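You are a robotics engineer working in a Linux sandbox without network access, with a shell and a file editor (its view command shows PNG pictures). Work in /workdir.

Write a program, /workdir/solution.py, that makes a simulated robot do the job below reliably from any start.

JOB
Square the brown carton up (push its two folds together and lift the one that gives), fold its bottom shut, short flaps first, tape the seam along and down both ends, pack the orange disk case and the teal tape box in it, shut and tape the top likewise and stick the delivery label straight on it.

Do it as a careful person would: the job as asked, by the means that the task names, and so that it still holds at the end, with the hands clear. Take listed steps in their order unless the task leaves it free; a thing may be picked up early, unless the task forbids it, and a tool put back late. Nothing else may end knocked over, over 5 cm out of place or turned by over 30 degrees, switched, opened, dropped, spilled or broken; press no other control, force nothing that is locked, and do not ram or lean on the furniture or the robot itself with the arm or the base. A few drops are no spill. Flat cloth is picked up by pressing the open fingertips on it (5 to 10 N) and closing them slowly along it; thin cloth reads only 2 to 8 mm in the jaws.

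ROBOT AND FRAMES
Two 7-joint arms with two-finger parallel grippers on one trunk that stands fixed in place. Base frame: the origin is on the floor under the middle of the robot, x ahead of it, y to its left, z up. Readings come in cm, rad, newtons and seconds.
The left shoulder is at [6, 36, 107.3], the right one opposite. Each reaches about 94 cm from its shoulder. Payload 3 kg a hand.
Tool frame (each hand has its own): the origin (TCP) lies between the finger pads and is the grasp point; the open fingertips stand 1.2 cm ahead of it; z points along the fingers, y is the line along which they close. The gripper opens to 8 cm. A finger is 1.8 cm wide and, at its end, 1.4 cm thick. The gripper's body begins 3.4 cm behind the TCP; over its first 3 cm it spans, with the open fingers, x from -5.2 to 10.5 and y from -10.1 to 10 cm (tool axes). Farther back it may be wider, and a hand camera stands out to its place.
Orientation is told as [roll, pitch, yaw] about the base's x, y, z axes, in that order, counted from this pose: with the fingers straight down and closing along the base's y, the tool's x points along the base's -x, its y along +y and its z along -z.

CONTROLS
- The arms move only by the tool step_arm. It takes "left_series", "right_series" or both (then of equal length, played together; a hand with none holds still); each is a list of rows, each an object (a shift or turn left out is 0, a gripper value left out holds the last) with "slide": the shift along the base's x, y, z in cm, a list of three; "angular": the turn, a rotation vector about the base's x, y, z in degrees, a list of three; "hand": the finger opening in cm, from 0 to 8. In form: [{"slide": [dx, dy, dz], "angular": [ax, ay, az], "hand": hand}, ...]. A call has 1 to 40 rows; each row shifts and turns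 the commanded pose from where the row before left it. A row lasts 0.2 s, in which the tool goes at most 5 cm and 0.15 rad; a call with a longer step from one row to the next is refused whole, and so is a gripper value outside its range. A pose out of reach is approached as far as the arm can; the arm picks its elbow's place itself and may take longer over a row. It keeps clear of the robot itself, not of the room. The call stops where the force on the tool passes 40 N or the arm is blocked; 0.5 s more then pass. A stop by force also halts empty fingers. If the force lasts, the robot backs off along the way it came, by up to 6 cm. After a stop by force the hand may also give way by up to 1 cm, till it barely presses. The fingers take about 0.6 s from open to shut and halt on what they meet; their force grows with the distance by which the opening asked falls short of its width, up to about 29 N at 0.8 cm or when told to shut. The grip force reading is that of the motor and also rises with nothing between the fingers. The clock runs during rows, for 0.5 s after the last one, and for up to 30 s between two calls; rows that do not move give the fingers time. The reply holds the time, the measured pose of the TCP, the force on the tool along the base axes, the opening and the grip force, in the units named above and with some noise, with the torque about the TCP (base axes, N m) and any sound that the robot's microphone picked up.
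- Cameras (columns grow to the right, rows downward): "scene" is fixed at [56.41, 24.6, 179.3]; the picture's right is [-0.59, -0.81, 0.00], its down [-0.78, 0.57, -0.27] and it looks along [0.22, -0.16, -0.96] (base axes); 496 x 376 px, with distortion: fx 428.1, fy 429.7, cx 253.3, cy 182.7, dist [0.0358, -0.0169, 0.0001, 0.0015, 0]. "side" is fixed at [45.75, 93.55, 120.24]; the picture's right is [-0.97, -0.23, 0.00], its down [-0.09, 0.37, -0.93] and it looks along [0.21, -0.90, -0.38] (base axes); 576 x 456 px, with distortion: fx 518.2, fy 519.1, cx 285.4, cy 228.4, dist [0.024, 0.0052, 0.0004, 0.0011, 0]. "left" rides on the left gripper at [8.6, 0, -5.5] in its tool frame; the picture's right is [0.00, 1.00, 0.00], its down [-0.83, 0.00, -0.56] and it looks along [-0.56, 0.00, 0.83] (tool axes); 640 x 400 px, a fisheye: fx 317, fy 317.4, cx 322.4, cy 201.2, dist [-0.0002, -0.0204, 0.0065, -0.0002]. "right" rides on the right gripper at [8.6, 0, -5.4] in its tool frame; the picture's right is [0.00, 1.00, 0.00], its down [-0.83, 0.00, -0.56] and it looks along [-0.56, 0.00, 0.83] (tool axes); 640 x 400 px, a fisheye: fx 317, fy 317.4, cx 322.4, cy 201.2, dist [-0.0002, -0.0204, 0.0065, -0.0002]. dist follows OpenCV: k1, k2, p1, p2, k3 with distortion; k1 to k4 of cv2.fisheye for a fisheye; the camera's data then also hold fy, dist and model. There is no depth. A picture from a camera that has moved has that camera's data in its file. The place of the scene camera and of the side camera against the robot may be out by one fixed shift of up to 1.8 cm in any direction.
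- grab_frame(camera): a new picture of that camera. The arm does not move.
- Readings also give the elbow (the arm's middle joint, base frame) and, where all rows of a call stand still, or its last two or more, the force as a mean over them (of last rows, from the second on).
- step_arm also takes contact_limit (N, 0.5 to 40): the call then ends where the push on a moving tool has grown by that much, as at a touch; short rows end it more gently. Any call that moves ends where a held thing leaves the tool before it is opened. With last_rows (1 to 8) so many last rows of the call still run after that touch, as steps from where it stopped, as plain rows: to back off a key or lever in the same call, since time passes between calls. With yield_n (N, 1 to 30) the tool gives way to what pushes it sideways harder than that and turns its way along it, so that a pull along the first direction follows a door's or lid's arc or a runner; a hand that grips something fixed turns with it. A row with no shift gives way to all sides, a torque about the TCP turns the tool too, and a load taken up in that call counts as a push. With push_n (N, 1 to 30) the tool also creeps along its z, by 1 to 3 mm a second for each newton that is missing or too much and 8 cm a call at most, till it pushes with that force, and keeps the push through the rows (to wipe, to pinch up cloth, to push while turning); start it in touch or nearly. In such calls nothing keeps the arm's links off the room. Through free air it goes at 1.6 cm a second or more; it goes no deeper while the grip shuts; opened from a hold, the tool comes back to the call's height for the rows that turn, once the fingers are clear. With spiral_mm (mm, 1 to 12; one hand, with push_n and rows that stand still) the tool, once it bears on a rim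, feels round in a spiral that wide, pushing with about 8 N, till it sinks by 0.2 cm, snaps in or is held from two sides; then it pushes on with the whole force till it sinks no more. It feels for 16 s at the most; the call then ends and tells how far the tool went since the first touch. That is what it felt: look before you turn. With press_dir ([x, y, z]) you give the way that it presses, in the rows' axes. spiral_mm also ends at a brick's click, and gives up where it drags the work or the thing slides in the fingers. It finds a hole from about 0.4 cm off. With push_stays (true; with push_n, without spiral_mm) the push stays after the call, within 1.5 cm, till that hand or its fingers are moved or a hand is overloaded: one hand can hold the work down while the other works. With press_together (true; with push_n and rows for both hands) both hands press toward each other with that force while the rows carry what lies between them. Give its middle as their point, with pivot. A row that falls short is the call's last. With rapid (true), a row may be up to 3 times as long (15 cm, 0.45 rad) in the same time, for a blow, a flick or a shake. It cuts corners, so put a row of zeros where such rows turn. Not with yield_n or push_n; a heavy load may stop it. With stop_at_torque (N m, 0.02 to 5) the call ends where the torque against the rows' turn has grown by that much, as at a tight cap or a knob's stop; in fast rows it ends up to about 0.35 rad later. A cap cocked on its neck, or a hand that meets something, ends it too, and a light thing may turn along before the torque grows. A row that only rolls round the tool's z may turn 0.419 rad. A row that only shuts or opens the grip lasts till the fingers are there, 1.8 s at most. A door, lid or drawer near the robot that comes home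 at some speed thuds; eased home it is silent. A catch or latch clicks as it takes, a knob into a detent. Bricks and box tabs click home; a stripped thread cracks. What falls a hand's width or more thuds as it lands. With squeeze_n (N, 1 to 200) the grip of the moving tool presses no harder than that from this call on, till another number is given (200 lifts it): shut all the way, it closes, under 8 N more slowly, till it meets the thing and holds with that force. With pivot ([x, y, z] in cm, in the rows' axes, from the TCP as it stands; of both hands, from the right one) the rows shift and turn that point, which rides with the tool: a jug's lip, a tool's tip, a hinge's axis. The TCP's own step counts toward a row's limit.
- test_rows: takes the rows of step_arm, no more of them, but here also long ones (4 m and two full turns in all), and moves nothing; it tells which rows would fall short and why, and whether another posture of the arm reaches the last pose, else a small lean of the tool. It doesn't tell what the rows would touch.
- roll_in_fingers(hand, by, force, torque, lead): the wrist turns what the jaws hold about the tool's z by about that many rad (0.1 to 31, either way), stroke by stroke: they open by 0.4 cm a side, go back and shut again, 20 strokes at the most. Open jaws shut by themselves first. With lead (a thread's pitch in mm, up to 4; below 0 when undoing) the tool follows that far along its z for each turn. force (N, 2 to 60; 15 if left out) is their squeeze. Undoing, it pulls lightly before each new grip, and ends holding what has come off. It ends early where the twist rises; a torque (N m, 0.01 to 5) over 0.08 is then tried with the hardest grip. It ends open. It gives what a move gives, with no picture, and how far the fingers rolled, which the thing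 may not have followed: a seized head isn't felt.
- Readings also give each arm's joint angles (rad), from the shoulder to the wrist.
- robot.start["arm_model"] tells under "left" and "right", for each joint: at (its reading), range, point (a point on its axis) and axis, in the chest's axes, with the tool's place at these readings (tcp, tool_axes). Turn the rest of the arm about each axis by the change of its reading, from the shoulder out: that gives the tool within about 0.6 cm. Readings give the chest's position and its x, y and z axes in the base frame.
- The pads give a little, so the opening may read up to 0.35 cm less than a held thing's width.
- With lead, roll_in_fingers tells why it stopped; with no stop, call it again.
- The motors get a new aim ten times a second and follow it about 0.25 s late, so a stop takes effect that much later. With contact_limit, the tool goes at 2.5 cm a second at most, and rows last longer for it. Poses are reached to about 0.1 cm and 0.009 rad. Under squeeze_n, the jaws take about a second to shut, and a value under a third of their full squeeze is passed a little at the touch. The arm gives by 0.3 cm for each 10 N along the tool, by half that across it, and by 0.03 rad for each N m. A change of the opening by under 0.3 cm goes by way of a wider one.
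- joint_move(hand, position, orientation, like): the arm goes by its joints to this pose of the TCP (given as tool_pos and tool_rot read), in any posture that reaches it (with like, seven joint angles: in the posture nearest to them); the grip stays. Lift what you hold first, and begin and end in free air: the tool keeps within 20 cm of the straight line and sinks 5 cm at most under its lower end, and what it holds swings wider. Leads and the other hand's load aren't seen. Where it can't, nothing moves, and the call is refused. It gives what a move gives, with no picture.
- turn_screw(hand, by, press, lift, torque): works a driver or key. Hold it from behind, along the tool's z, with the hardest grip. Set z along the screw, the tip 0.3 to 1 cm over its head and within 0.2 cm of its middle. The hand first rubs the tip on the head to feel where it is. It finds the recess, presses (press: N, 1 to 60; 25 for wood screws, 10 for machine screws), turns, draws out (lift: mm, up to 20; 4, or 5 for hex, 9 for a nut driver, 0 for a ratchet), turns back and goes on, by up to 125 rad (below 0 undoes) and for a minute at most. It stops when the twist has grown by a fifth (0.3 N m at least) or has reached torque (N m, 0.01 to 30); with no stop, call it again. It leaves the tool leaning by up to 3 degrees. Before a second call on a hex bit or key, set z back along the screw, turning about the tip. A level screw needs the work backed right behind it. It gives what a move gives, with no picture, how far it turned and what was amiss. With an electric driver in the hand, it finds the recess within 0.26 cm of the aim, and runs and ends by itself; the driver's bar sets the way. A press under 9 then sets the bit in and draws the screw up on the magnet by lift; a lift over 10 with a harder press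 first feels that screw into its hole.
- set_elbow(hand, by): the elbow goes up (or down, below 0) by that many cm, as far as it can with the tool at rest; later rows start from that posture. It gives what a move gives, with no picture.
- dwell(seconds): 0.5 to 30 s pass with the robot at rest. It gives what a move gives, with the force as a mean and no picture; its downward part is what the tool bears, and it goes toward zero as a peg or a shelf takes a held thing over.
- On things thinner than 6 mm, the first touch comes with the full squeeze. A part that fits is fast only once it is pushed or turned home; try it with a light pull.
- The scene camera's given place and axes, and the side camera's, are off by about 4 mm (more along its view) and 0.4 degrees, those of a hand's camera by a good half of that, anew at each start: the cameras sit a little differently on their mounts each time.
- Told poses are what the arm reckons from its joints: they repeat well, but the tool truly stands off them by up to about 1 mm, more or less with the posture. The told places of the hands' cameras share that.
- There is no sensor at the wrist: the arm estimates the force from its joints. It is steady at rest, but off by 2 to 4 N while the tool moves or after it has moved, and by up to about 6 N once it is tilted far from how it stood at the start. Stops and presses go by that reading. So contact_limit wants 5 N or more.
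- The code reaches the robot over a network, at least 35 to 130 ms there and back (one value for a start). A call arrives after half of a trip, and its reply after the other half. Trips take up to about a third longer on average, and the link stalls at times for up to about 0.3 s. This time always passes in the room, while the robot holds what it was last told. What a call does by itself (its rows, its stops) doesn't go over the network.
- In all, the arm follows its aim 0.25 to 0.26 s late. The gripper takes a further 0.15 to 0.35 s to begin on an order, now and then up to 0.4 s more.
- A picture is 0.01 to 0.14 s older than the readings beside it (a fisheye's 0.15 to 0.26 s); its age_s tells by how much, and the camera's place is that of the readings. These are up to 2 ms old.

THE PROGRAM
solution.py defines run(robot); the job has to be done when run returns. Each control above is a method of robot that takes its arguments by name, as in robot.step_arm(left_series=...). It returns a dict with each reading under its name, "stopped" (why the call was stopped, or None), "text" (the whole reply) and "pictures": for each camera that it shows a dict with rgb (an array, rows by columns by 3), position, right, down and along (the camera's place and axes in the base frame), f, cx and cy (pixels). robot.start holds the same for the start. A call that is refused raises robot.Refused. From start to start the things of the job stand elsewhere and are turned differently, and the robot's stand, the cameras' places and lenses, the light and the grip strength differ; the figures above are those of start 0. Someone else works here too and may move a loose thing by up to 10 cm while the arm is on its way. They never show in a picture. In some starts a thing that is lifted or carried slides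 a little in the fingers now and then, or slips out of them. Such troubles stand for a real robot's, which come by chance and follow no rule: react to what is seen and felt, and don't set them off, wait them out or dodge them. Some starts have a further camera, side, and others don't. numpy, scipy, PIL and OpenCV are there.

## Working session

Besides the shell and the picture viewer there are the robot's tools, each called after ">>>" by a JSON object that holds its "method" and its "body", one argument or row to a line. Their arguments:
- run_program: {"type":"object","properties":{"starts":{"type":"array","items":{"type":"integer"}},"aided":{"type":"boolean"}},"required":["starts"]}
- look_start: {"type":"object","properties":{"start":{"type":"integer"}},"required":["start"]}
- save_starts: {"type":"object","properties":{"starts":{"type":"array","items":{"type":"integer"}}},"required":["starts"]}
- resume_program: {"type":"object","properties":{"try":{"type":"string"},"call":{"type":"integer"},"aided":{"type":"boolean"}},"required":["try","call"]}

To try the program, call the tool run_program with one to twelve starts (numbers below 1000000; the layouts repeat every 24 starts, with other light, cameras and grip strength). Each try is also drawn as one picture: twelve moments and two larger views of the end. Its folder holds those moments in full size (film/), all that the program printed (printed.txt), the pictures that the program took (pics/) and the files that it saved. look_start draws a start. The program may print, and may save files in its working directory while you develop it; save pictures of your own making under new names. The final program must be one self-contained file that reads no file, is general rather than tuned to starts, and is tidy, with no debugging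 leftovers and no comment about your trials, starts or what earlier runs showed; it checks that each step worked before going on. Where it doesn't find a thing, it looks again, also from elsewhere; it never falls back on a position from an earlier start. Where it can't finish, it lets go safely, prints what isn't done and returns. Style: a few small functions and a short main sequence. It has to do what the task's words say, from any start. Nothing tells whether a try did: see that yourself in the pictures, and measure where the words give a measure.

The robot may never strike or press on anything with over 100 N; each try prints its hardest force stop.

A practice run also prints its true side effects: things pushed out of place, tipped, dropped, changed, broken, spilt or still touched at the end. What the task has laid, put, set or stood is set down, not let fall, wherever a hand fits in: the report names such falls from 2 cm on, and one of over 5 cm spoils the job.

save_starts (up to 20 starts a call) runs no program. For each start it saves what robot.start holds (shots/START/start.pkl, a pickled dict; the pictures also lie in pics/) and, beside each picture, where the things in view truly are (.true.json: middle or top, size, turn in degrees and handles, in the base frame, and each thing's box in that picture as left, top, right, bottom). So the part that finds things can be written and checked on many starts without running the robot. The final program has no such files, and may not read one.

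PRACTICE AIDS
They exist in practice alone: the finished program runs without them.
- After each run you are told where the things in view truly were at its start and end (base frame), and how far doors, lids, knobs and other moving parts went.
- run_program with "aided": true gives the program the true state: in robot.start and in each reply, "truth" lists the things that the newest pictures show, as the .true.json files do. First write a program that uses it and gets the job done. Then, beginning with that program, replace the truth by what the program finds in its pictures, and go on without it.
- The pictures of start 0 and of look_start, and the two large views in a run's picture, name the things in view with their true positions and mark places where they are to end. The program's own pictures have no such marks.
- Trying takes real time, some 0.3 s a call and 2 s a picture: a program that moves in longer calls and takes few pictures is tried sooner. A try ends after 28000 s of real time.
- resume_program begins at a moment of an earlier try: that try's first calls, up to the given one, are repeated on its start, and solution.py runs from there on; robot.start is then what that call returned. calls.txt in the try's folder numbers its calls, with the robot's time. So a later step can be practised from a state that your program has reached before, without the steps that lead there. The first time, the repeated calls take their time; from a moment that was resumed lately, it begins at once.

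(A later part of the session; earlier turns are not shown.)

```bash
cd /workdir && cat src/b_see.py
```

```text
# ---------------------------------------------------------------- what things look like

# How the logarithms of red, green and blue change across an edge, going into a thing.
PLAIN, BRIGHT, CARD, ORANGE, TEAL, RED = vec((0, 0, 0), (1, 1, 1), (-8, -4, 12), (8, -8, 0), (-4, 2, 2), (3, -6, 3))


def face(corners, outline, ridge=None, spacing=1.5):
    """Probes along the edges of a face (corners anticlockwise), or along a thin line (two corners).

    An edge has the contrast `ridge` where the next face is in view too, and `outline` where it is not.
    """
    corners, solid = vec(*corners), len(corners) > 2
    normal = np.cross(corners[1] - corners[0], corners[2] - corners[1]) if solid else Z
    probes = []
    for a, b in zip(corners, np.roll(corners, -1, 0)):
        count = int(np.ceil(np.linalg.norm(b - a) / spacing))
        probes += [(a + (b - a) * (k + 0.5) / count, b - a, normal, outline, outline if ridge is None else ridge,
                    [solid] * 3) for k in range(count)]
    return probes


def rectangle(x, y, z):
    """Corners of a level rectangle; x and y are each a range or a half width."""
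    (x0, x1), (y0, y1) = (span if np.ndim(span) else (-span, span) for span in (x, y))
    return [(x0, y0, z), (x1, y0, z), (x1, y1, z), (x0, y1, z)]


def block(x, y, bottom, top, outline, ridge=PLAIN, spacing=1.5):
    low, high = rectangle(x, y, bottom), rectangle(x, y, top)
    walls = (face([low[k - 1], low[k], high[k], high[k - 1]], outline, PLAIN, spacing) for k in range(4))
    return sum(walls, face(high, outline, ridge, spacing))


def flat_carton():
    probes = face([(-12.3, -18, 1.1), (12.3, -18, 1.1), (12.3, 3, 1.1), (12.1, 17.9, 0.55), (-12.1, 17.9, 0.55),
                   (-12.3, 3, 1.1)], CARD)
    for end in (1, -1):
        probes += face([(5 * end, 2.7, 1.05), (12 * end, 2.7, 1.05)], -3 * BRIGHT, spacing=1)
        probes += face([(4.8 * end, 2, 1.1), (4.8 * end, -17, 1.1)], -6 * BRIGHT, spacing=3)
        probes += face([(4.4 * end, 4, 1), (4.4 * end, 17, 0.6)], -6 * BRIGHT, spacing=3)
    return probes


def carton_faces(top, short, long, skew):
    """The walls and upper flaps of a standing carton that is `top` high when shut, the flaps folded by these angles."""
    faces = [rectangle(10.6, 2.4, top)] if long == 90 else []
    for turn in (0, 90, 180, 270):
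        away, half, hinge, angle = (10.8, 7.75, top - 0.6, short) if turn % 180 else (7.8, 10.6, top - 0.2, long)
        profile = [(away, 0), *[(away, hinge)] * (angle != 0), (away - 7.6 * sin(angle), hinge + 7.6 * cos(angle))]
        faces += [vec((-half, *a), (half, *a), (half, *b), (-half, *b)) @ rot(Z, turn) for a, b in zip(profile, profile[1:])]
    return vec(*faces) @ vec(X, Y + X * sin(skew), Z)


@dataclass(eq=False)
class Thing:
    """A thing is seen where its probes score at least `least`. One with `faces` may hide parts of itself."""
    name: str
    height: float
    least: float
    probes: list
    faces: np.ndarray = None


def carton(top, short, long, skew=0, lying=False):
    faces = carton_faces(top, short, long, skew)
    if lying:
        faces = (faces - 12.4 * Z) @ vec(Y, Z, X) + 7.85 * Z
    return Thing("carton", top, 0.48, sum((face(corners, PLAIN) for corners in faces), []), faces)


def packed(item, floor):
    """The item as it lies inside the carton."""
    return Thing(item.name, item.height + floor, 0.15, [(point + floor * Z, *rest) for point, *rest in item.probes])


FLAT = Thing("carton", 1.1, 0.17, flat_carton())
TUBE, STOOD = carton(17.4, 0, 0, lying=True), carton(17.4, 0, 0)
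BOTTOM_HALF, BOTTOM_AJAR, BOTTOM_SHUT = (carton(17.4, 97, long, 2.6) for long in (0, 42, 90))
OPEN, SPREAD = carton(10, 0, 0, -2.6), carton(10, -23, -49, -2.6)
TOP_HALF, TOP_AJAR, TOP_SHUT = (carton(10, 97, long, -2.6) for long in (-49, 40, 90))
CASE = Thing("orange disk case", 3.4, 0.27,
             block(2.75, 5.25, 0, 3.4, ORANGE, BRIGHT) + face(rectangle(2.35, 2.6, 3.4), (-3, 0, 3), spacing=1))
TAPE_BOX = Thing("teal tape box", 2.4, 0.27,
                 block(2.8, 4, 0, 2.4, TEAL, BRIGHT) + face(rectangle(2.4, 2, 2.4), (4, 0, 0), spacing=1))
LABEL = Thing("delivery label", 7.5, 0.25,
              block((-3.3, 8.3), 6, 0, 7.4, (-3, -3, 3), spacing=3) + face(rectangle(5.7, 3.8, 7.5), BRIGHT, spacing=1))
GUN = Thing("tape gun", 5.8, 0.3, block((-10.6, 2.3), 1.1, 1.6, 4.2, RED)
            + face([(8.3 + 3.8 * cos(a), 2.6 + 3.8 * sin(a), 5.5) for a in range(0, 360, 20)], RED))
STUCK_LABEL = Thing("label on the carton", 10, 0.15, face(rectangle(5.7, 3.8, 10), BRIGHT, spacing=1))
FINGER_PADS = Thing("finger pads", 0, 0.3, [
    probe for y in (4, -5) for probe in
    face([(0.83, y, -0.63), (0.83, y + 1, -0.63), (0.83, y + 1, 0.97), (0.83, y, 0.97)], -BRIGHT, spacing=0.25)])


# ---------------------------------------------------------------- seeing

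def lattice(*axes):
    return np.stack(np.meshgrid(*axes, indexing="ij"), -1)


def dot(a, b):
    return np.einsum("...k,...k->...", a, b)


class Picture:
    """A hand camera's picture. The open fingers in it tell how the camera sits on its mount."""

    def __init__(self, arms, side):
        self.data = arms.call("grab_frame", camera=NAMES[side])["pictures"][NAMES[side]]
        self.position = vec(*self.data["position"])
        self.axes = vec(self.data["right"], self.data["down"], self.data["along"])
        self.logs = cv2.GaussianBlur(np.log(self.data["rgb"].astype("f") + 20), (0, 0), 0.7)
        tcp, axes, _ = arms.measured(side)
        seen = tcp
        for step, reach in ((0.15, 0.2), (0.04, 0.1), (0.015, 0.06)):
            origins = seen + step * lattice(*[range(-5, 6)] * 3).reshape(-1, 3)
            scores = agreement([self], FINGER_PADS, origins, axes, reach)
            seen = origins[np.argmax(scores)]
        if scores.max() > FINGER_PADS.least:
            self.position += tcp - seen

    def colours(self, rays):
        """The logarithms of the colours seen along rays that are told in the camera's axes."""
        x, y, z = np.moveaxis(rays, -1, 0)
        radius = np.hypot(x, y) + 1e-6
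        angle = np.arctan2(radius, z)
        scale = angle * np.polyval(np.float32([*self.data["dist"][::-1], 1]), angle * angle) / radius
        column, line = self.data["cx"] + self.data["f"] * x * scale, self.data["cy"] + self.data["fy"] * y * scale
        return cv2.remap(self.logs, column.astype("f"), line.astype("f"), cv2.INTER_LINEAR, None, cv2.BORDER_REPLICATE)


def hidden(points, faces, eye):
    """Which of the points lie behind one of the faces."""
    spans = np.broadcast_arrays(faces[:, 1] - faces[:, 0], faces[:, 3] - faces[:, 0], (eye - points)[:, None])
    u, v, depth = np.moveaxis(dot(np.linalg.inv(np.stack(spans, -1)), (eye - faces[:, 0])[:, None]), -1, 0)
    return ((abs(u - 0.5) < 0.5) & (abs(v - 0.5) < 0.5) & (depth < 0.992)).any(1)


def agreement(pictures, thing, origins, axes, reach):
    """How well (up to 1) the pictures show the thing's edges, to within `reach`, for each origin."""
    total = count = 0
    for picture in pictures:
        probes = np.float32(thing.probes)[::2 if reach >= 1 else 1]
        if thing.faces is not None:
            probes = probes[~hidden(probes[:, 0], thing.faces, (picture.position - origins.mean(0)) @ axes)]
        point, along, normal, outline, ridge, solid = np.moveaxis(probes, 1, 0)
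        turn = (picture.axes @ axes).T.astype("f")
        rays = ((origins - picture.position) @ picture.axes.T).astype("f")[:, None] + point @ turn
        across = np.cross(along @ turn, rays)
        across *= reach / np.sqrt(dot(across, across))[..., None]
        step = picture.colours(rays + across * solid) - picture.colours(rays - across)
        if thing.faces is not None:
            value, count = 6 * np.sqrt(dot(step, step)), count + len(probes)
        else:
            on_outline = dot(rays, np.cross(normal, along) @ turn) < 0
            contrast = np.where(on_outline[..., None], outline, ridge) * (dot(rays, normal @ turn) < 0)[..., None]
            value, count = dot(step, contrast), count + contrast.any(2).sum(1)
        total += (value / (1 + abs(value))).sum(1)
    return total / count


def best_places(pictures, thing, middle, spans, steps, reach):
    """The best few (score, place) on a grid of x, y and yaw."""
    xs, ys, yaws = (value + step * np.arange(-round(span / step), round(span / step) + 1)
                    for value, span, step in zip(vars(middle).values(), spans, steps))
    origins = lattice(xs, ys, TABLE).reshape(-1, 3)
    scores = vec(*[agreement(pictures, thing, origins, rot(Z, yaw), reach) for yaw in yaws])
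    scores = scores.reshape(len(yaws), len(xs), len(ys))
    peaks = sorted(np.argwhere(scores == maximum_filter(scores, 3)), key=lambda peak: -scores[tuple(peak)])
    return [(scores[k, i, j], Place(xs[i], ys[j], yaws[k])) for k, i, j in peaks[:5]]


def match(pictures, thing, guess, spans):
    """The (score, thing, place) that fits the pictures best within `spans` of x, y and yaw from the guess."""
    unit, found = vec(1, 1, 60 / max(np.hypot(*probe[0][:2]) for probe in thing.probes)), []
    for _, place in best_places(pictures, thing, guess, spans, 1.2 * unit, 1):
        for step, count, reach in ((0.4, 4, 0.5), (0.17, 2, 0.3), (0.06, 2, 0.25)):
            score, place = best_places(pictures, thing, place, count * step * unit, step * unit, reach)[0]
        found.append((score, thing, place))
    return best(found)


def best(matches):
    return max(matches, key=lambda result: result[0])


def table_edge(picture):
    """The x at which the dark floor gives way to the bright table."""
    xs = np.arange(44, 64, 0.2)
    points = lattice(xs, np.arange(40), TABLE)[:, :, 0]
    red = np.median(picture.colours((points - picture.position) @ picture.axes.T)[..., 0], 1)
    return xs[2 + np.argmax(red[4:] - red[:-4])]


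def take_pictures(arms, spot, *views):
    """Look at a spot with one hand or both; a view is (side, twist, height)."""
    ways = {}
    for side, twist, height in views:
        pose = Place(spot.x, spot.y, twist).pose(vec(3 - 0.6 * height, 0, height), hand(0, 0, 8), 8)
        ways[side] = [arms.shifted(side, Z * np.clip(pose[0][2] - arms.aim[side][0][2], 0, 8)), pose]
    arms.follow(ways)
    arms.settle(*ways)
    return [Picture(arms, side) for side in ways]


def look(arms, thing, spot):
    if thing.name == "carton":
        return take_pictures(arms, spot, (LEFT, -54, 34), (RIGHT, 54, 34))
    if thing is GUN:
        spot = Place(*spot.point(vec(4, 1, 0))[:2])
        return take_pictures(arms, spot, (RIGHT, 50, 24)) + take_pictures(arms, spot, (RIGHT, 0, 20))
    return take_pictures(arms, spot, (LEFT, -20, 28) if thing is LABEL else (LEFT, 0, 22))


def overview(arms, aside=0):
    """Pictures of the whole table from both hands."""
    arms.follow({side: [Place(46, 27 * side - 4 + aside).pose(Z * 38, hand(0, 0, 8), 8)] for side in NAMES})
    arms.settle(*NAMES)
    return [Picture(arms, side) for side in NAMES]


def search(pictures, thing):
    return match(pictures, thing, Place(75, -2), (25, 64, 60 if thing in (FLAT, GUN, LABEL) else 90))


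def find(arms, *guesses):
    """Tell which of the (thing, place) guesses is true, and just where. If none is, search the table anew."""
    for aside in (0, -12, 12, 0, 0):
        pictures = look(arms, *guesses[0])
        score, thing, place = best(match(pictures, *guess, (12, 12, 45)) for guess in guesses)
        if score < thing.least:
            pictures = overview(arms, aside)
            guesses = [best(search(pictures, thing) for thing, _ in guesses)[1:], *guesses[1:]]
        elif not place.near(guesses[0][1], 6, 360):
            guesses = [(thing, place)]
        else:
            return thing, place
    raise Failed(f"the {thing.name} is not to be seen")
```

```bash
cd /workdir && cat src/c_steps.py
```

```text
# ---------------------------------------------------------------- moving things about

def make_room(arms, side, place):
    """Take one hand aside so that the other can work at the place."""
    arms.move(side, Place(52, side * max(30, side * place.y + 32)).pose(Z * 34, hand()))


def put_back(arms, side):
    """Set down what a hand holds where it was taken."""
    def pose(height):
        return point + Z * height, axes, None

    point, axes, _ = arms.taken_at[side]
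    arms.move(side, pose(TABLE + 31 - point[2]), pose(2.5), step=3, turn=6)
    arms.move(side, pose(-0.2), step=0.4, contact_limit=8)
    arms.release(side, min(arms.read(side, "opening") + 3.5, 8))
    arms.move(side, pose(12))


def back_off(arms):
    """After a mishap: lift both hands, and put back what they hold."""
    for side in (RIGHT, LEFT):
        with suppress(Failed):
            arms.move(side, arms.shifted(side, Z * np.clip(TABLE + 32 - arms.aim[side][0][2], 3, 14)), step=1.5)
    for side in filter(arms.holds, NAMES):
        with suppress(Failed):
            put_back(arms, side)
    arms.taken_at.clear()


def slide(arms, side, start, goal, height, opening):
    """Press the fingertips on top of a thing and take it along over the table."""
    def pose(place, above):
        return place.pose(Z * above, hand(0, 0, np.interp(place.x, [62, 74], [0, 12])), opening, TIP_CAMERA_SIDE)

    make_room(arms, -side, goal)
    arms.move(side, pose(start, 14), pose(start, height + 1.2))
    if not arms.move(side, pose(start, height - 0.5), step=0.3, contact_limit=6):
        raise Failed("the fingertips met nothing")
    height -= pose(start, height)[0][2] - arms.aim[side][0][2] + 0.3
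    halfway = start.toward(Place(goal.x, goal.y, start.yaw), 0.5)
    arms.move(side, *[pose(start, height)] * 2, pose(halfway, height), *[pose(goal, height)] * 3, step=1.2, turn=3)
    arms.move(side, pose(goal, 20))


def carry(arms, box, goal, half, rolls, heights):
    """Hug the carton between both hands, roll it away from the robot and set it down at the goal."""
    def pose(side, place, roll, height, gap, opening=None):
        dip = 15 - 35 * roll / 180
        axes = rot(Y, roll) @ hand(-90 * side, (dip - 90) * side)
        return place.pose(vec(0, side * (half + gap + 0.9 * abs(sin(dip))), height), axes, opening, TIP)

    (first, last), (take, put) = rolls, heights
    top = 18 if last != first else take + 1
    opening = 7 if first % 180 == 0 else 5
    arms.both(pose, (box, first, 30, 10, opening), (box, first, take + 2, 8), (box, first, take, 1.5))
    arms.both(pose, (box, first, take, -0.25), step=0.5)
    way = [(box.toward(goal, share), first + (last - first) * share, top, -0.25) for share in np.linspace(0, 1, 31)]
    arms.both(pose, *way, (goal, last, put + 1, -0.25), step=2)
    arms.both(pose, (goal, last, put - 0.05, -0.25), (goal, last, put, 1), step=0.4)
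    arms.both(pose, (goal, last, put + 1, 7), (goal, last, 30, 10))


def turn_box(arms, box, goal):
    """Pinch the top of a long flap and turn the standing carton."""
    def pose(place, height, opening=None):
        return place.pose(vec(0, -7.675, 22.8 + height), hand(180), opening)

    make_room(arms, LEFT, box)
    arms.move(RIGHT, pose(box, 10, 5), pose(box, 0))
    if arms.grip(RIGHT, 200) < 0.15:
        raise Failed("the fingers missed the flap")
    arms.move(RIGHT, pose(box, 2.5), step=0.6)
    arms.move(RIGHT, *[pose(box.toward(goal, share), 2.5) for share in np.linspace(0, 1, 16)])
    arms.move(RIGHT, pose(goal, 0), step=0.6)
    arms.release(RIGHT, 4)
    arms.move(RIGHT, pose(goal, 10))


# ---------------------------------------------------------------- folding

def square_up(arms, flat):
    """Push the two folds together, lift the right one and hold it far past square, as it springs back."""
    def pose(side, angle, gap, rise=0, opening=None):
        if side == LEFT:
            y = 18 + gap + np.interp(angle, [71, 110, 130], [0, 4.6, 17])
            z, tilt = np.interp(angle, [16, 50, 110, 130], [0.42, 0.75, 0.75, 16]), np.interp(angle, [16, 50], [11, 20])
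        else:
            y, z, tilt = -3 - 15 * cos(angle) - gap, 0.42 + 15 * sin(angle), np.interp(angle, [45, 100], [15, 0])
        return flat.pose(vec(0, y, z + rise), hand(-90 * side, -tilt * side), opening, TIP_FAR_SIDE)

    arms.both(pose, (2, 2, 20, 5), (2, 2, 1))
    arms.both(pose, (2, 1.5), (2, -0.65), step=0.4)
    arms.both(pose, (4, -0.65), (6, -0.65), (10, -0.65), (16, -0.6), step=0.4)
    arms.both(pose, *[(angle, -0.15) for angle in range(20, 136, 5)], step=2)
    arms.call("dwell", seconds=13)
    arms.move(RIGHT, *[pose(RIGHT, angle, 0, max(0, 10.5 - angle / 10)) for angle in range(130, 89, -5)], step=1.5)
    arms.move(RIGHT, arms.shifted(RIGHT, Z * 12))


def at_short_flap(box, hinge, side, inward, height, opening=8, aside=0):
    """The left hand serves the near or left flap, the right hand the other, each with its inner finger."""
    axes = hand(-90 * side, -25 * side, 0 if side == LEFT else 15)
    if box.yaw < -45:
        axes, aside = hand(90, 12), 0
    finger = TIP + Y * (opening / 2 + 0.7) * np.sign(axes[0, 1] * side)
    return box.pose(vec(side * (inward - 10.675), side * aside, hinge + height), axes, opening, finger)


def fold_short_flaps(arms, box, hinge, spread):
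    """Fold both short flaps in, far past shut, so that they stay down."""
    def pose(side, *step):
        return at_short_flap(box, hinge, side, *step)

    outside, height = (-6.3, 4) if spread else (-3.5, 6)
    arms.both(pose, (outside, 15, 0, 14), (outside, 12, 0), (outside, height, 0))
    arms.both(pose, (-2.3, 5.6), (-0.9, 6), (0.6, 5.8), (2, 5), (2.4, 3.3), (2.4, 0.5), (2.2, -3), (1.6, -3.6), step=0.7)
    arms.call("dwell", seconds=5)
    arms.both(pose, (2.2, -3), (2.4, 3), (2.4, 13), (2.4, 15, 8, 10), step=2)


def fold_long_flaps(arms, box, hinge, spread):
    """Fold both long flaps down onto the short ones."""
    def pose(side, angle, gap=0):
        tilt = np.interp(angle, [-45, 20], [60, 40])
        off = 0.175 + 0.9 * abs(cos(tilt + angle)) + gap
        y, z = 7.675 - 5.2 * sin(angle) + off * cos(angle), hinge + 5.2 * cos(angle) + off * sin(angle)
        return box.pose(vec(0, side * y, z), hand(-90 * side, -tilt * side), None, TIP)

    def beside(side, height):
        return box.pose(vec(0, side * 17, hinge + height), hand(-90 * side, -55 * side), 7, TIP)

    arms.both(beside, (14,), (4,))
    arms.both(pose, *[(angle,) for angle in range(-50 if spread else -20, 91, 10)], step=1.2)
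    arms.both(pose, (70, 1), (45, 2), step=2)
    arms.both(beside, (13,))


def hold_shut(arms, box, hinge):
    """Shut the sprung long flaps with the left hand's two fingers, following their arcs, and hold them."""
    def pose(height, opening):
        return box.pose(vec(-8.3, 0, hinge + height), hand(0, 0, 15), opening, TIP_CAMERA_SIDE)

    arms.move(LEFT, pose(14, 8), pose(5.5, 8))
    for angle in (45, 55, 67, 80):
        opening = 2 * (7.675 - 5.8 * sin(angle)) + 0.3 * cos(angle)
        arms.move(LEFT, pose(5.8 * cos(angle) + 0.2, opening), step=0.3)
    arms.move(LEFT, pose(-0.5, None), step=0.3)


def spread_flaps(arms, box):
    """Bend the top flaps outward so that a hand fits in."""
    def long(side, angle, rise=0, inward=0, opening=None):
        offset = vec(0, side * (7.5 + 5.3 * sin(angle) - inward), 9.9 + 5.3 * cos(angle) + rise)
        return box.pose(offset, hand(-90 * side, -20 * side), opening, TIP_CAMERA_SIDE)

    def short(side, *step):
        return at_short_flap(box, 9.5, side, *step)

    arms.both(long, (0, 9, 0, 7), (0, 4, 1.7), (0, 0, 1.7))
    arms.both(long, *[(angle,) for angle in range(0, 101, 10)], step=1.5)
    arms.both(long, (70, 2, 1), (45, 6, 1), (45, 12))
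    arms.both(short, (2.2, 16, 8, 10), (2.2, 11), (2.2, 5.3))
    arms.both(short, (0, 5.3, 3.6), *[(0.9 - 5.3 * sin(a), 5.3 * cos(a), 3.6) for a in range(12, 53, 10)], step=1)
    arms.both(short, (-0.5, 6, 3.6), (0, 11, 3.6), (0, 15, 3.6, 18))


# ---------------------------------------------------------------- taping

def take_gun(arms, gun):
    def pose(height, opening=None):
        return gun.pose(vec(1, 0, height), hand(), opening)

    arms.move(RIGHT, pose(20, 6), pose(8))
    if arms.move(RIGHT, pose(3.1), step=0.5, contact_limit=10) or abs(arms.grip(RIGHT, 200) - 2.2) > 0.4:
        arms.release(RIGHT, 6)
        raise Failed("the fingers missed the gun's handle")
    arms.move(RIGHT, pose(8), pose(33), step=3)


def run_tape(arms, box, top):
    """Roll the gun up the far end, along the seam and down the near end, and cut there."""
    def roll(*way, **options):
        return arms.move(RIGHT, *[roller(*step) for step in way], **options)

    def roller(x, z, lean, y=0):
        gun = rot(Y, 90 - lean) @ rot(X, 90)
        return box.pose(vec(x, y, top + z) - gun @ to_roller, gun @ hand())

    def on_flap(y, height):
        return box.pose(vec(0, y, top + height), hand(-90, -45), 8, TIP_CAMERA_SIDE)

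    wall, to_roller = 12.1, vec(17.65, -3.5, -0.2)
    roll((wall + 2, 2, 0, -15), (wall + 2, -2, 0), (wall + 1, -4.6, 0), step=3, turn=6)
    arms.heard = ""
    roll((wall - 1.5, -4.6, 0), (wall - 2.4, -0.9, 0), step=0.5)
    took = "rip" in arms.heard
    roll((wall - 0.5, -0.9, 0), (11.8, 0.8, 0), (11.2, 1.7, 0), (10.2, 1.9, 0), step=0.6)
    if not roll((10.2, 0, 0), step=0.1, contact_limit=7):
        raise Failed("the roller did not meet the flaps")
    to_roller[0] += arms.aim[RIGHT][0][2] - roller(10.2, 1.25, 0)[0][2]
    roll((10.2, 0.9, 0), (4.5, 0.9, 0), step=0.6)
    arms.move(LEFT, arms.shifted(LEFT, Z * 2), arms.shifted(LEFT, Z * 4 + Y * 16, 8), on_flap(12, 5), on_flap(5.5, 2))
    arms.move(LEFT, on_flap(5.5, -0.45), step=0.4)
    roll((0, 0.85, 10), (-7, 0.7, 25), (-10.4, 0.65, 30), step=0.8)
    roll((-11.3, 1.2, 35), (-13, 0.5, 50), (-13, -0.9, 58), step=0.8)
    roll((0.9 - wall, -0.9, 58), (1.2 - wall, -4.6, 58), step=0.4)
    whole = "snap" not in arms.heard
    roll((0.6 - wall, -4.6, 40), step=0.4, turn=3)
    cut = "snap" in arms.heard
    roll((-wall - 3, -4.6, 40), (-wall - 4, 8, 30), (-wall, 12, 10, -22), step=2.5)
    arms.move(LEFT, on_flap(5.5, 2), on_flap(14, 14), step=2)
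    if not (took and whole and cut):
        raise Failed("by its sound, the tape did not run from end to end")


def tape_seam(arms, box, top, gun):
    take_gun(arms, gun)
    hold_shut(arms, box, top - 0.2)
    run_tape(arms, box, top)
    put_back(arms, RIGHT)


# ---------------------------------------------------------------- packing and labelling

def put_in(arms, item, height, box, floor):
    """Set an item down in the middle of the carton, on what is `floor` high there."""
    axes, grasp = hand(-90, 22), height - 0.1
    arms.move(LEFT, item.pose(Z * 18, axes, 8), item.pose(Z * (grasp + 3), axes))
    if arms.move(LEFT, item.pose(Z * grasp, axes), step=0.5, contact_limit=8) or abs(arms.grip(LEFT, 25) - 5.5) > 0.5:
        arms.release(LEFT, 8)
        raise Failed("the fingers missed the item")
    arms.move(LEFT, item.pose(Z * 21, axes), box.pose(vec(0, 1, 21), axes), box.pose(vec(0, 1, 17), axes))
    arms.move(LEFT, box.pose(vec(0, 1, floor + grasp + 0.1), axes), step=0.5, contact_limit=7)
    arms.release(LEFT, 7)
    arms.move(LEFT, box.pose(vec(0, 1, 14), axes), step=1.5)
    arms.move(LEFT, box.pose(vec(0, 1, 21), axes), box.pose(vec(-4, 10, 25), axes))


def peel_label(arms, side, label):
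    """Pinch the end that stands out from the feeder and peel the label off."""
    def pose(x, height, opening=None):
        return label.pose(vec(x - 5.7, 0, 7.5 + height), hand(-90 * side, 0, 45), opening, TIP)

    arms.move(side, pose(-5, 18, 4.5), pose(-2, 1.1))
    arms.move(side, pose(2.3, 1.1), step=1)
    arms.grip(side, 200)
    arms.move(side, pose(2.3, 3), pose(1, 9), step=0.5)
    arms.move(side, pose(-4, 16))


def stick_label(arms, side, box):
    """Lay the label along one long flap, slip the finger out from under it and press it down all over."""
    def lay(x, height, opening=0):
        finger = TIP - Y * side * opening / 2
        return box.pose(vec(x - 5.7, 3.6 * side, 10 + height), hand(-90 * side, 0, 40), opening, finger)

    def press(x, height, opening):
        return box.pose(vec(x, 3.6 * side, 10 + height), hand(), opening, TIP)

    arms.move(side, lay(2, 13), lay(2, 9))
    arms.move(side, lay(2, 1.2), step=0.5)
    arms.move(side, *[lay(2, 1.3, opening / 2) for opening in range(1, 7)], lay(-1.5, 1.4, 3), step=0.3)
    arms.move(side, lay(-3, 9, 3), press(0, 8, 4))
    for opening in (4, 1):
        for x in np.linspace(4.7, -4.7, 6):
            arms.move(side, press(x, 1, opening), press(x, 0.5, opening), step=2)
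            arms.move(side, press(x, -0.35, opening), *[press(x, -0.35, opening)] * 2, press(x, 1, opening), step=0.3)
    arms.release(side, 8)
    arms.move(side, press(0, 15, 8))
```

```bash
cd /workdir && cat src/d_main.py src/z_dev.py build.sh
```

```text
# ---------------------------------------------------------------- checking and trying again

TRIES = 3


@dataclass
class Scene:
    """The table's front edge, the spot for the work, the carton's state and place, and the other things' places."""
    edge: float
    work: Place
    state: Thing
    box: Place
    places: dict


def attempt(arms, action, *arguments):
    """Tell whether the action went through; if it did not, back off."""
    try:
        action(arms, *arguments)
        return True
    except Failed as failure:
        print(f"{action.__name__}: {failure}")
        back_off(arms)
        return False


def locate(arms, scene, thing):
    _, scene.places[thing] = find(arms, (thing, scene.places[thing]))
    return scene.places[thing]


def reached(arms, scene, state, goal=None):
    """Look at the carton; tell whether it is now in that state, and at the goal if there is one."""
    scene.state, scene.box = find(arms, (state, goal or scene.box), (scene.state, scene.box))
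    return scene.state is state and (goal is None or scene.box.near(goal, 3, 8))


def change(arms, scene, state, goal, action, *arguments):
    """Act on the carton until it is seen in that state, and at the goal if there is one."""
    for _ in range(TRIES):
        attempt(arms, action, scene.box, *arguments)
        if reached(arms, scene, state, goal):
            return
        if scene.state is state:
            return bring_to(arms, scene, goal)
    raise Failed(f"{action.__name__} did not work")


def bring_to(arms, scene, goal):
    """Move the carton, as it is, to the goal."""
    for _ in range(TRIES + 1):
        if scene.box.near(goal, 3, 8):
            return
        if scene.state is BOTTOM_HALF:
            attempt(arms, turn_box, scene.box, goal)
        else:
            half, roll, height = (10.85, 90, 11.2) if scene.state is TUBE else (7.85, 180, 6)
            attempt(arms, carry, scene.box, goal, half, (roll, roll), (height, height))
        reached(arms, scene, scene.state, goal)
    raise Failed("the carton would not go to its place")


def slide_to(arms, thing, guess, goal):
    """Slide an item, or the flat carton with a turn, until it lies at the goal; tell just where."""
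    side, opening, leeway = (RIGHT, 8, 1.5) if thing is FLAT else (LEFT, 2, 2.5)
    for _ in range(TRIES + 5):
        _, place = find(arms, (thing, guess))
        start = place if thing is FLAT else Place(place.x, place.y)
        if start.near(goal, leeway, 6):
            return place
        moved = attempt(arms, slide, side, start, goal, thing.height, opening)
        guess = Place(goal.x, goal.y, place.yaw - start.yaw / 2) if moved else place
    raise Failed(f"the {thing.name} would not slide to its place")


# ---------------------------------------------------------------- the job

def survey(arms):
    pictures = overview(arms)
    edge = table_edge(pictures[0])
    places = {thing: search(pictures, thing)[2] for thing in (FLAT, GUN, LABEL, CASE, TAPE_BOX)}
    _, gun = find(arms, (GUN, places[GUN]))
    x = max(edge + 11.5, 65)
    return Scene(edge, Place(x, max(gun.y + 30, 1.4 * (x - 70))), FLAT, places.pop(FLAT), {**places, GUN: gun})


def square(arms, scene):
    """Slide the items aside and the flat carton straight, then square it up."""
    places, work = scene.places, scene.work
    goal = Place(work.x, max(places[GUN].y + 35, work.y - 7.3))
    for item, shift in zip(sorted((CASE, TAPE_BOX), key=lambda item: places[item].x / 2 - places[item].y), (13, 0)):
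        places[item] = slide_to(arms, item, places[item], Place(scene.edge + 7, max(goal.y + 35, work.y + 26) + shift))
    for _ in range(TRIES):
        scene.box = slide_to(arms, FLAT, scene.box, goal)
        attempt(arms, square_up, scene.box)
        scene.state, scene.box = find(arms, (TUBE, Place(goal.x, goal.y + 7.3)), (FLAT, goal))
        if scene.state is TUBE:
            return
    raise Failed("the carton fell flat again")


def fold_bottom(arms, scene):
    work = scene.work
    change(arms, scene, STOOD, Place(work.x, work.y, -90), carry, Place(work.x + 3.3, work.y), 10.85, (90, 180), (11.2, 12.4))
    change(arms, scene, BOTTOM_HALF, None, fold_short_flaps, 16.85, False)
    bring_to(arms, scene, work)
    change(arms, scene, BOTTOM_AJAR, None, fold_long_flaps, 17.2, False)


def tape(arms, scene):
    shut = BOTTOM_SHUT if scene.state is BOTTOM_AJAR else TOP_SHUT
    for _ in range(TRIES):
        bring_to(arms, scene, scene.work)
        make_room(arms, LEFT, scene.box)
        taped = attempt(arms, tape_seam, scene.box, shut.height, locate(arms, scene, GUN))
        if reached(arms, scene, shut) and taped:
            return
    raise Failed("the seam is not taped from end to end")


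def pack_item(arms, scene, item, floor):
    inside = packed(item, floor)
    for _ in range(TRIES):
        make_room(arms, RIGHT, scene.box)
        attempt(arms, put_in, locate(arms, scene, item), item.height, scene.box, floor)
        reached(arms, scene, SPREAD)
        if match(look(arms, SPREAD, scene.box), inside, scene.box, (4, 3, 45))[0] > inside.least:
            return
    raise Failed(f"the {item.name} is not in the carton")


def pack(arms, scene):
    change(arms, scene, OPEN, scene.work, carry, scene.work, 7.85, (0, 180), (11.6, 5.95))
    change(arms, scene, SPREAD, None, spread_flaps)
    pack_item(arms, scene, CASE, 0.35)
    pack_item(arms, scene, TAPE_BOX, 0.35 + CASE.height)


def fold_top(arms, scene):
    change(arms, scene, TOP_HALF, None, fold_short_flaps, 9.45, True)
    change(arms, scene, TOP_AJAR, None, fold_long_flaps, 9.8, True)


def label(arms, scene):
    for _ in range(TRIES):
        wrist = locate(arms, scene, LABEL).point(-18 * X)
        side, clearance = (LEFT, 12) if wrist[1] > 0 else (RIGHT, 19)
        if scene.box.y > wrist[1] - clearance:
            reached(arms, scene, TOP_SHUT)
            bring_to(arms, scene, Place(scene.work.x, min(wrist[1] - clearance, scene.box.y - 2) - 1.5))
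            locate(arms, scene, LABEL)
        make_room(arms, -side, scene.box)
        if attempt(arms, peel_label, side, scene.places[LABEL]):
            attempt(arms, stick_label, side, scene.box)
        reached(arms, scene, TOP_SHUT)
        score, _, place = match(look(arms, TOP_SHUT, scene.box), STUCK_LABEL, scene.box, (6, 6, 45))
        if score > STUCK_LABEL.least:
            if abs(place.yaw - scene.box.yaw) > 8:
                raise Failed("the label sits askew")
            return
    raise Failed("the label is not on the carton")


STEPS = {"square the carton up": square, "fold the bottom shut": fold_bottom, "tape the bottom": tape,
         "pack the case and the tape box": pack, "fold the top shut": fold_top, "tape the top": tape,
         "stick the label on": label}


def run(robot):
    arms, to_do = Arms(robot), list(STEPS)
    try:
        scene = survey(arms)
        for words, step in STEPS.items():
            step(arms, scene)
            to_do.remove(words)
    except (Failed, robot.Refused) as failure:
        print(f"Stopped: {failure}. Not done: {', '.join(to_do)}.")
        back_off(arms)


# ================================================================ DEV
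import pickle, sys, traceback
KEY={id(v):k for k,v in list(globals().items()) if isinstance(v,Thing)}
L_,W_,TH=21.0,15.0,0.35
def tdict(t):
    t=t or []
    if isinstance(t,dict): t=t.get('things',t)
    return {x['name']:x for x in t}
def fit_truth(T,th0):
    th=None
    for k,sg in (('left',0),('right',0),('back',1)):
        t=T.get(f'brown carton {k} wall')
        if t: th=180-t['now'] if sg else t['now']
    known=th is not None
    if th is None: th=th0
    d=vec(cos(th),0,sin(th)); m=vec(sin(th),0,-cos(th))
    P={'front':(vec(0,0,0),-Z,L_),'right':(vec(L_/2,0,0)+d*W_/2,m,W_),'back':(d*W_,Z,L_),'left':(vec(-L_/2,0,0)+d*W_/2,-m,W_)}; a=[];bb=[];fl={}
    if 'brown carton' in T: a.append(vec(0,0,-TH/2)); bb.append(T['brown carton']['centre'])
    for k,(c,m,wd) in P.items():
        t=T.get(f'brown carton {k} wall')
        if t: a.append(c+m*TH/2); bb.append(t['centre'])
        for e,sg in (('bottom',-1),('top',1)):
            t=T.get(f'brown carton {k} {e} flap')
            if t:
                hp=c+m*TH/2+Y*sg*(4.8 if wd==L_ else 4.4); fl[k,e]=t['now']
                a+= [hp,hp+3.8*(Y*sg*cos(t['now'])-m*sin(t['now']))]; bb+=[t['pivot'],t['centre']]
    a=np.array(a);bb=np.array(bb,float); assert len(a)>=4
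    R=Rotation.align_vectors(bb-bb.mean(0),a-a.mean(0))[0].as_matrix()
    return bb.mean(0)-R@a.mean(0)+R@(P['back'][0]/2),R,th if known else np.nan,fl
TRUTH={}; SHOTS=[]; COUNT=[0]
def from_truth(T,thing,guess):
    t=T.get('red tape gun' if thing is GUN else thing.name)
    if thing.name=='carton':
        mid,C,th,fl=fit_truth(T,2 if thing is FLAT else 90); yaw=np.degrees(np.arctan2(C[1,0],C[0,0]))
        if thing in (FLAT,TUBE): yaw=np.degrees(np.arctan2(C[1,1],C[0,1]))
        yaw=guess.yaw+wrap(yaw-guess.yaw,180)
        note=f"z {mid[2]-75:.2f} th {th:.1f} "+' '.join(f"{k[0].replace('back','K')[0]}{k[1][0]}={v:.0f}" for k,v in sorted(fl.items(),key=lambda q:q[0][::-1]) if abs(v)>1.5)
        return Place(mid[0],mid[1],yaw),note
    x,y,z=t['centre']; note=f"z {z-75:.1f}"
    if thing is GUN: return Place(*Place(x,y,t['yaw']).point(vec(-4.6,-1.3,0))[:2],t['yaw']),note
    if thing is LABEL: return Place(x,y,t['yaw']+90),note
    return Place(x,y,guess.yaw+wrap(t['yaw']-guess.yaw,180)),note
def fmt(p): return f'{p.x:.1f} {p.y:.1f} {p.yaw:.0f}'
_init=Picture.__init__
def init(s,arms,side):
    _init(s,arms,side); s.T=tdict(arms.readings.get('truth')); s.cam=NAMES[side]; s.arms=arms; s.tool=arms.measured(side)
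Picture.__init__=init
_match=match; LAST=[None,None]
def match(pics,thing,guess,spans):
    score,_,place=_match(pics,thing,guess,spans); T={}; arms=pics[0].arms; true=None; note=''
    new=LAST[0] is not pics
    if new:
        for p in pics: T.update(p.T)
        if T and thing.name=='carton' and spans[0]<20: T.update(tdict(arms.call('grab_frame',camera='scene').get('truth')))
        LAST[:]=pics,T; COUNT[0]+=1
    T=LAST[1]; key=KEY.get(id(thing),'IN')
    if T:
        try: true,note=from_truth(T,LABEL if thing is STUCK_LABEL else thing,place)
        except Exception: note='no truth'
    if thing is STUCK_LABEL and true: true.yaw=wrap(true.yaw,180)
    err=f"e {place.x-true.x:.1f} {place.y-true.y:.1f} {place.yaw-true.yaw:.0f}" if true else ''
    if new:
        print(f"{COUNT[0]} #{CALLS[0]} {key} {fmt(place)} s{score:.2f} {err} {note}",file=LOOKS,flush=True)
        pickle.dump(([{**p.data,'position':p.position,'told':p.data['position'],'cam':p.cam,'tool':p.tool,'rgb':cv2.imencode('.png',p.data['rgb'])[1]} for p in pics],
            dict(T=T,guess=vars(guess),true=true and vars(true),found=vars(place),score=score,note=note,key=key)),open(f"look{COUNT[0]:02d}_{key}.pkl",'wb'))
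    else: print(f"      {key} {fmt(place)} s{score:.2f} {err if spans[0]>20 else ''}",file=LOOKS,flush=True)
    return score,thing,place
LOOKS=open('looks.txt','w')
CALLS=[0]; LOG=open('moves.txt','w')
_call=Arms.call
def call(s,name,**k):
    r=_call(s,name,**k); CALLS[0]+=1
    if name!='grab_frame':
        f=sys._getframe(1)
        while f.f_code.co_name in('follow','move','both','grip','release','roll','settle'): f=f.f_back
        L=s.readings
        print(f"#{CALLS[0]} {f.f_code.co_name}:{f.f_lineno} t{L['time_s']}",*[f"| {h[0]} p{L[h+'_tool_pos']} F{L[h+'_contact_force']} o{L[h+'_opening']} g{L[h+'_grip_force']:.0f}".replace(', ',' ') for h in ('left','right')],r.get('heard') or '',(r['stopped'] or '')[:110],file=LOG,flush=True)
        open('texts.txt','a').write(f"#{CALLS[0]} {r['text']}\n")
        if 'out of reach' in r['text']: print('   REACH',f.f_code.co_name,f.f_lineno,[l[:170] for l in r['text'].split(chr(10)) if 'out of reach' in l])
    return r
Arms.call=call
_back=back_off
def back_off(arms):
    e=sys.exc_info()
    if e[2]: print('   at',f'#{CALLS[0]}',[f'{f.name}:{f.lineno}' for f in traceback.extract_tb(e[2])][1:-1])
    _back(arms)
def state(arms,tag,thing=None,cams=('scene','side')):
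    T={}
    for c in cams:
        try: T.update(tdict(arms.call('grab_frame',camera=c).get('truth')))
        except arms.robot.Refused: pass
    try: p,note=from_truth(T,thing or TOP_SHUT,Place(0,0))
    except Exception: p,note=Place(0,0),'no truth'
    print(tag,f'#{CALLS[0]}',f'{p.x:.2f} {p.y:.2f} {p.yaw:.1f}',note,'FL',arms.read(LEFT,'contact_force'),'FR',arms.read(RIGHT,'contact_force'),flush=True)
    return p
cat src/a_base.py src/b_see.py src/c_steps.py src/d_main.py src/z_dev.py $1 > solution.py
```

```bash
cd /workdir && sh build.sh && python3 -c "import solution" ; rm -f looks.txt moves.txt
```

```text
(no output)
```

>>> {"method": "run_program", "body": {
  "starts": [14],
  "aided": true
}}

```text
start 14: the program ran to its end; ended at 816 s after 345 calls; force stops 0; side effects: none; picture: runs/039_start14/film.png
truly, at the start (base frame, cm): brown carton middle [70.3, -3.3, 75.2], turned -100.0 degrees; orange disk case middle [57.4, 18.0, 76.7], turned -9.0 degrees; brown carton inside top [66.2, -2.5, 82.8], turned -100.0 degrees; teal tape box middle [70.2, 26.7, 76.2], turned 119.0 degrees; delivery label middle [89.5, 17.5, 82.5], turned -90.0 degrees; brown carton back bottom flap middle [59.2, -16.5, 76.1], turned to 0.0 degrees (shut 90.0, open 0.0); brown carton right bottom flap middle [59.0, -19.5, 75.4], turned to -0.0 degrees (shut 90.0, open 0.0); brown carton back wall middle [67.7, -18.0, 76.1], turned to 178.0 degrees (shut 90.0, open 0.0); brown carton right wall middle [67.1, -21.0, 75.4], turned to 2.0 degrees (shut 90.0, open 0.0); brown carton front bottom flap middle [61.8, -1.8, 75.2], turned to 0.0 degrees (shut 90.0, open 0.0); brown carton left bottom flap middle [62.7, 1.1, 75.8], turned to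 0.0 degrees (shut 90.0, open 0.0); label feeder middle [92.1, 17.5, 78.7], turned -90.0 degrees; brown carton left wall middle [70.9, -0.3, 75.8], turned to 2.0 degrees (shut 90.0, open 0.0); brown carton back top flap middle [76.2, -19.6, 76.1], turned to 0.0 degrees (shut 90.0, open 0.0); brown carton right top flap middle [75.2, -22.5, 75.4], turned to -0.0 degrees (shut 90.0, open 0.0); brown carton left top flap middle [79.0, -1.8, 75.8], turned to 0.0 degrees (shut 90.0, open 0.0)
truly, at the end (base frame, cm): brown carton middle [66.7, -14.7, 80.0], turned -178.0 degrees; orange disk case middle [66.2, -6.2, 77.0], turned 3.0 degrees; brown carton inside top [66.4, -7.1, 75.8], turned -178.0 degrees; teal tape box middle [66.4, -5.9, 79.9], turned -176.0 degrees; delivery label middle [89.5, 17.5, 82.5], turned -90.0 degrees; brown carton back top flap middle [65.7, -3.2, 84.8], turned to 90.6 degrees (shut 90.0, open 0.0); brown carton front top flap middle [66.6, -10.9, 84.8], turned to 90.4 degrees (shut 90.0, open 0.0); brown carton right top flap middle [59.1, -7.1, 83.6], turned to 102.7 degrees (shut 90.0, open 0.0); brown carton back wall middle [65.5, 0.6, 80.0], turned to 92.6 degrees (shut 90.0, open 0.0); brown carton right wall middle [55.4, -7.4, 80.0], turned to 87.4 degrees (shut 90.0, open 0.0); brown carton left top flap middle [73.0, -7.0, 84.2], turned to 93.9 degrees (shut 90.0, open 0.0); brown carton right bottom flap middle [59.2, -7.1, 75.9], turned to 95.1 degrees (shut 90.0, open 0.0); brown carton back bottom flap middle [65.7, -3.2, 75.2], turned to 90.0 degrees (shut 90.0, open 0.0); brown carton front bottom flap middle [66.6, -10.9, 75.2], turned to 90.0 degrees (shut 90.0, open 0.0); brown carton left wall middle [76.8, -6.7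, 80.0], turned to 87.4 degrees (shut 90.0, open 0.0); brown carton left bottom flap middle [73.0, -7.0, 75.6], turned to 90.1 degrees (shut 90.0, open 0.0)
truly, parts that move: brown carton back bottom flap turns from 90 (shut) to 0 (open) degrees: 0 at the start, 0 to 90.5 on the way, 90 at the end; brown carton right bottom flap turns from 90 (shut) to 0 (open) degrees: -0 at the start, -0 to 166.5 on the way, 95.1 at the end; brown carton back wall turns from 90 (shut) to 0 (open) degrees: 178 at the start, 45 to 178 on the way, 92.6 at the end; brown carton right wall turns from 90 (shut) to 0 (open) degrees: 2 at the start, 2 to 135 on the way, 87.4 at the end; brown carton front bottom flap turns from 90 (shut) to 0 (open) degrees: 0 at the start, -2 to 90.5 on the way, 90 at the end; brown carton left bottom flap turns from 90 (shut) to 0 (open) degrees: 0 at the start, 0 to 163.6 on the way, 90.1 at the end; brown carton left wall turns from 90 (shut) to 0 (open) degrees: 2 at the start, 2 to 135 on the way, 87.4 at the end; brown carton back top flap turns from 90 (shut) to 0 (open) degrees: 0 at the start, -100.1 to 90.6 on the way, 90.6 at the end
tape_seam: by its sound, the tape did not run from end to end
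   at #250 ['tape_seam:636']
tape_seam: by its sound, the tape did not run from end to end
   at #291 ['tape_seam:636']
tape_seam: by its sound, the tape did not run from end to end
   at #332 ['tape_seam:636']
Stopped: the seam is not taped from end to end. Not done: tape the top, stick the label on.
   at #343 []
```

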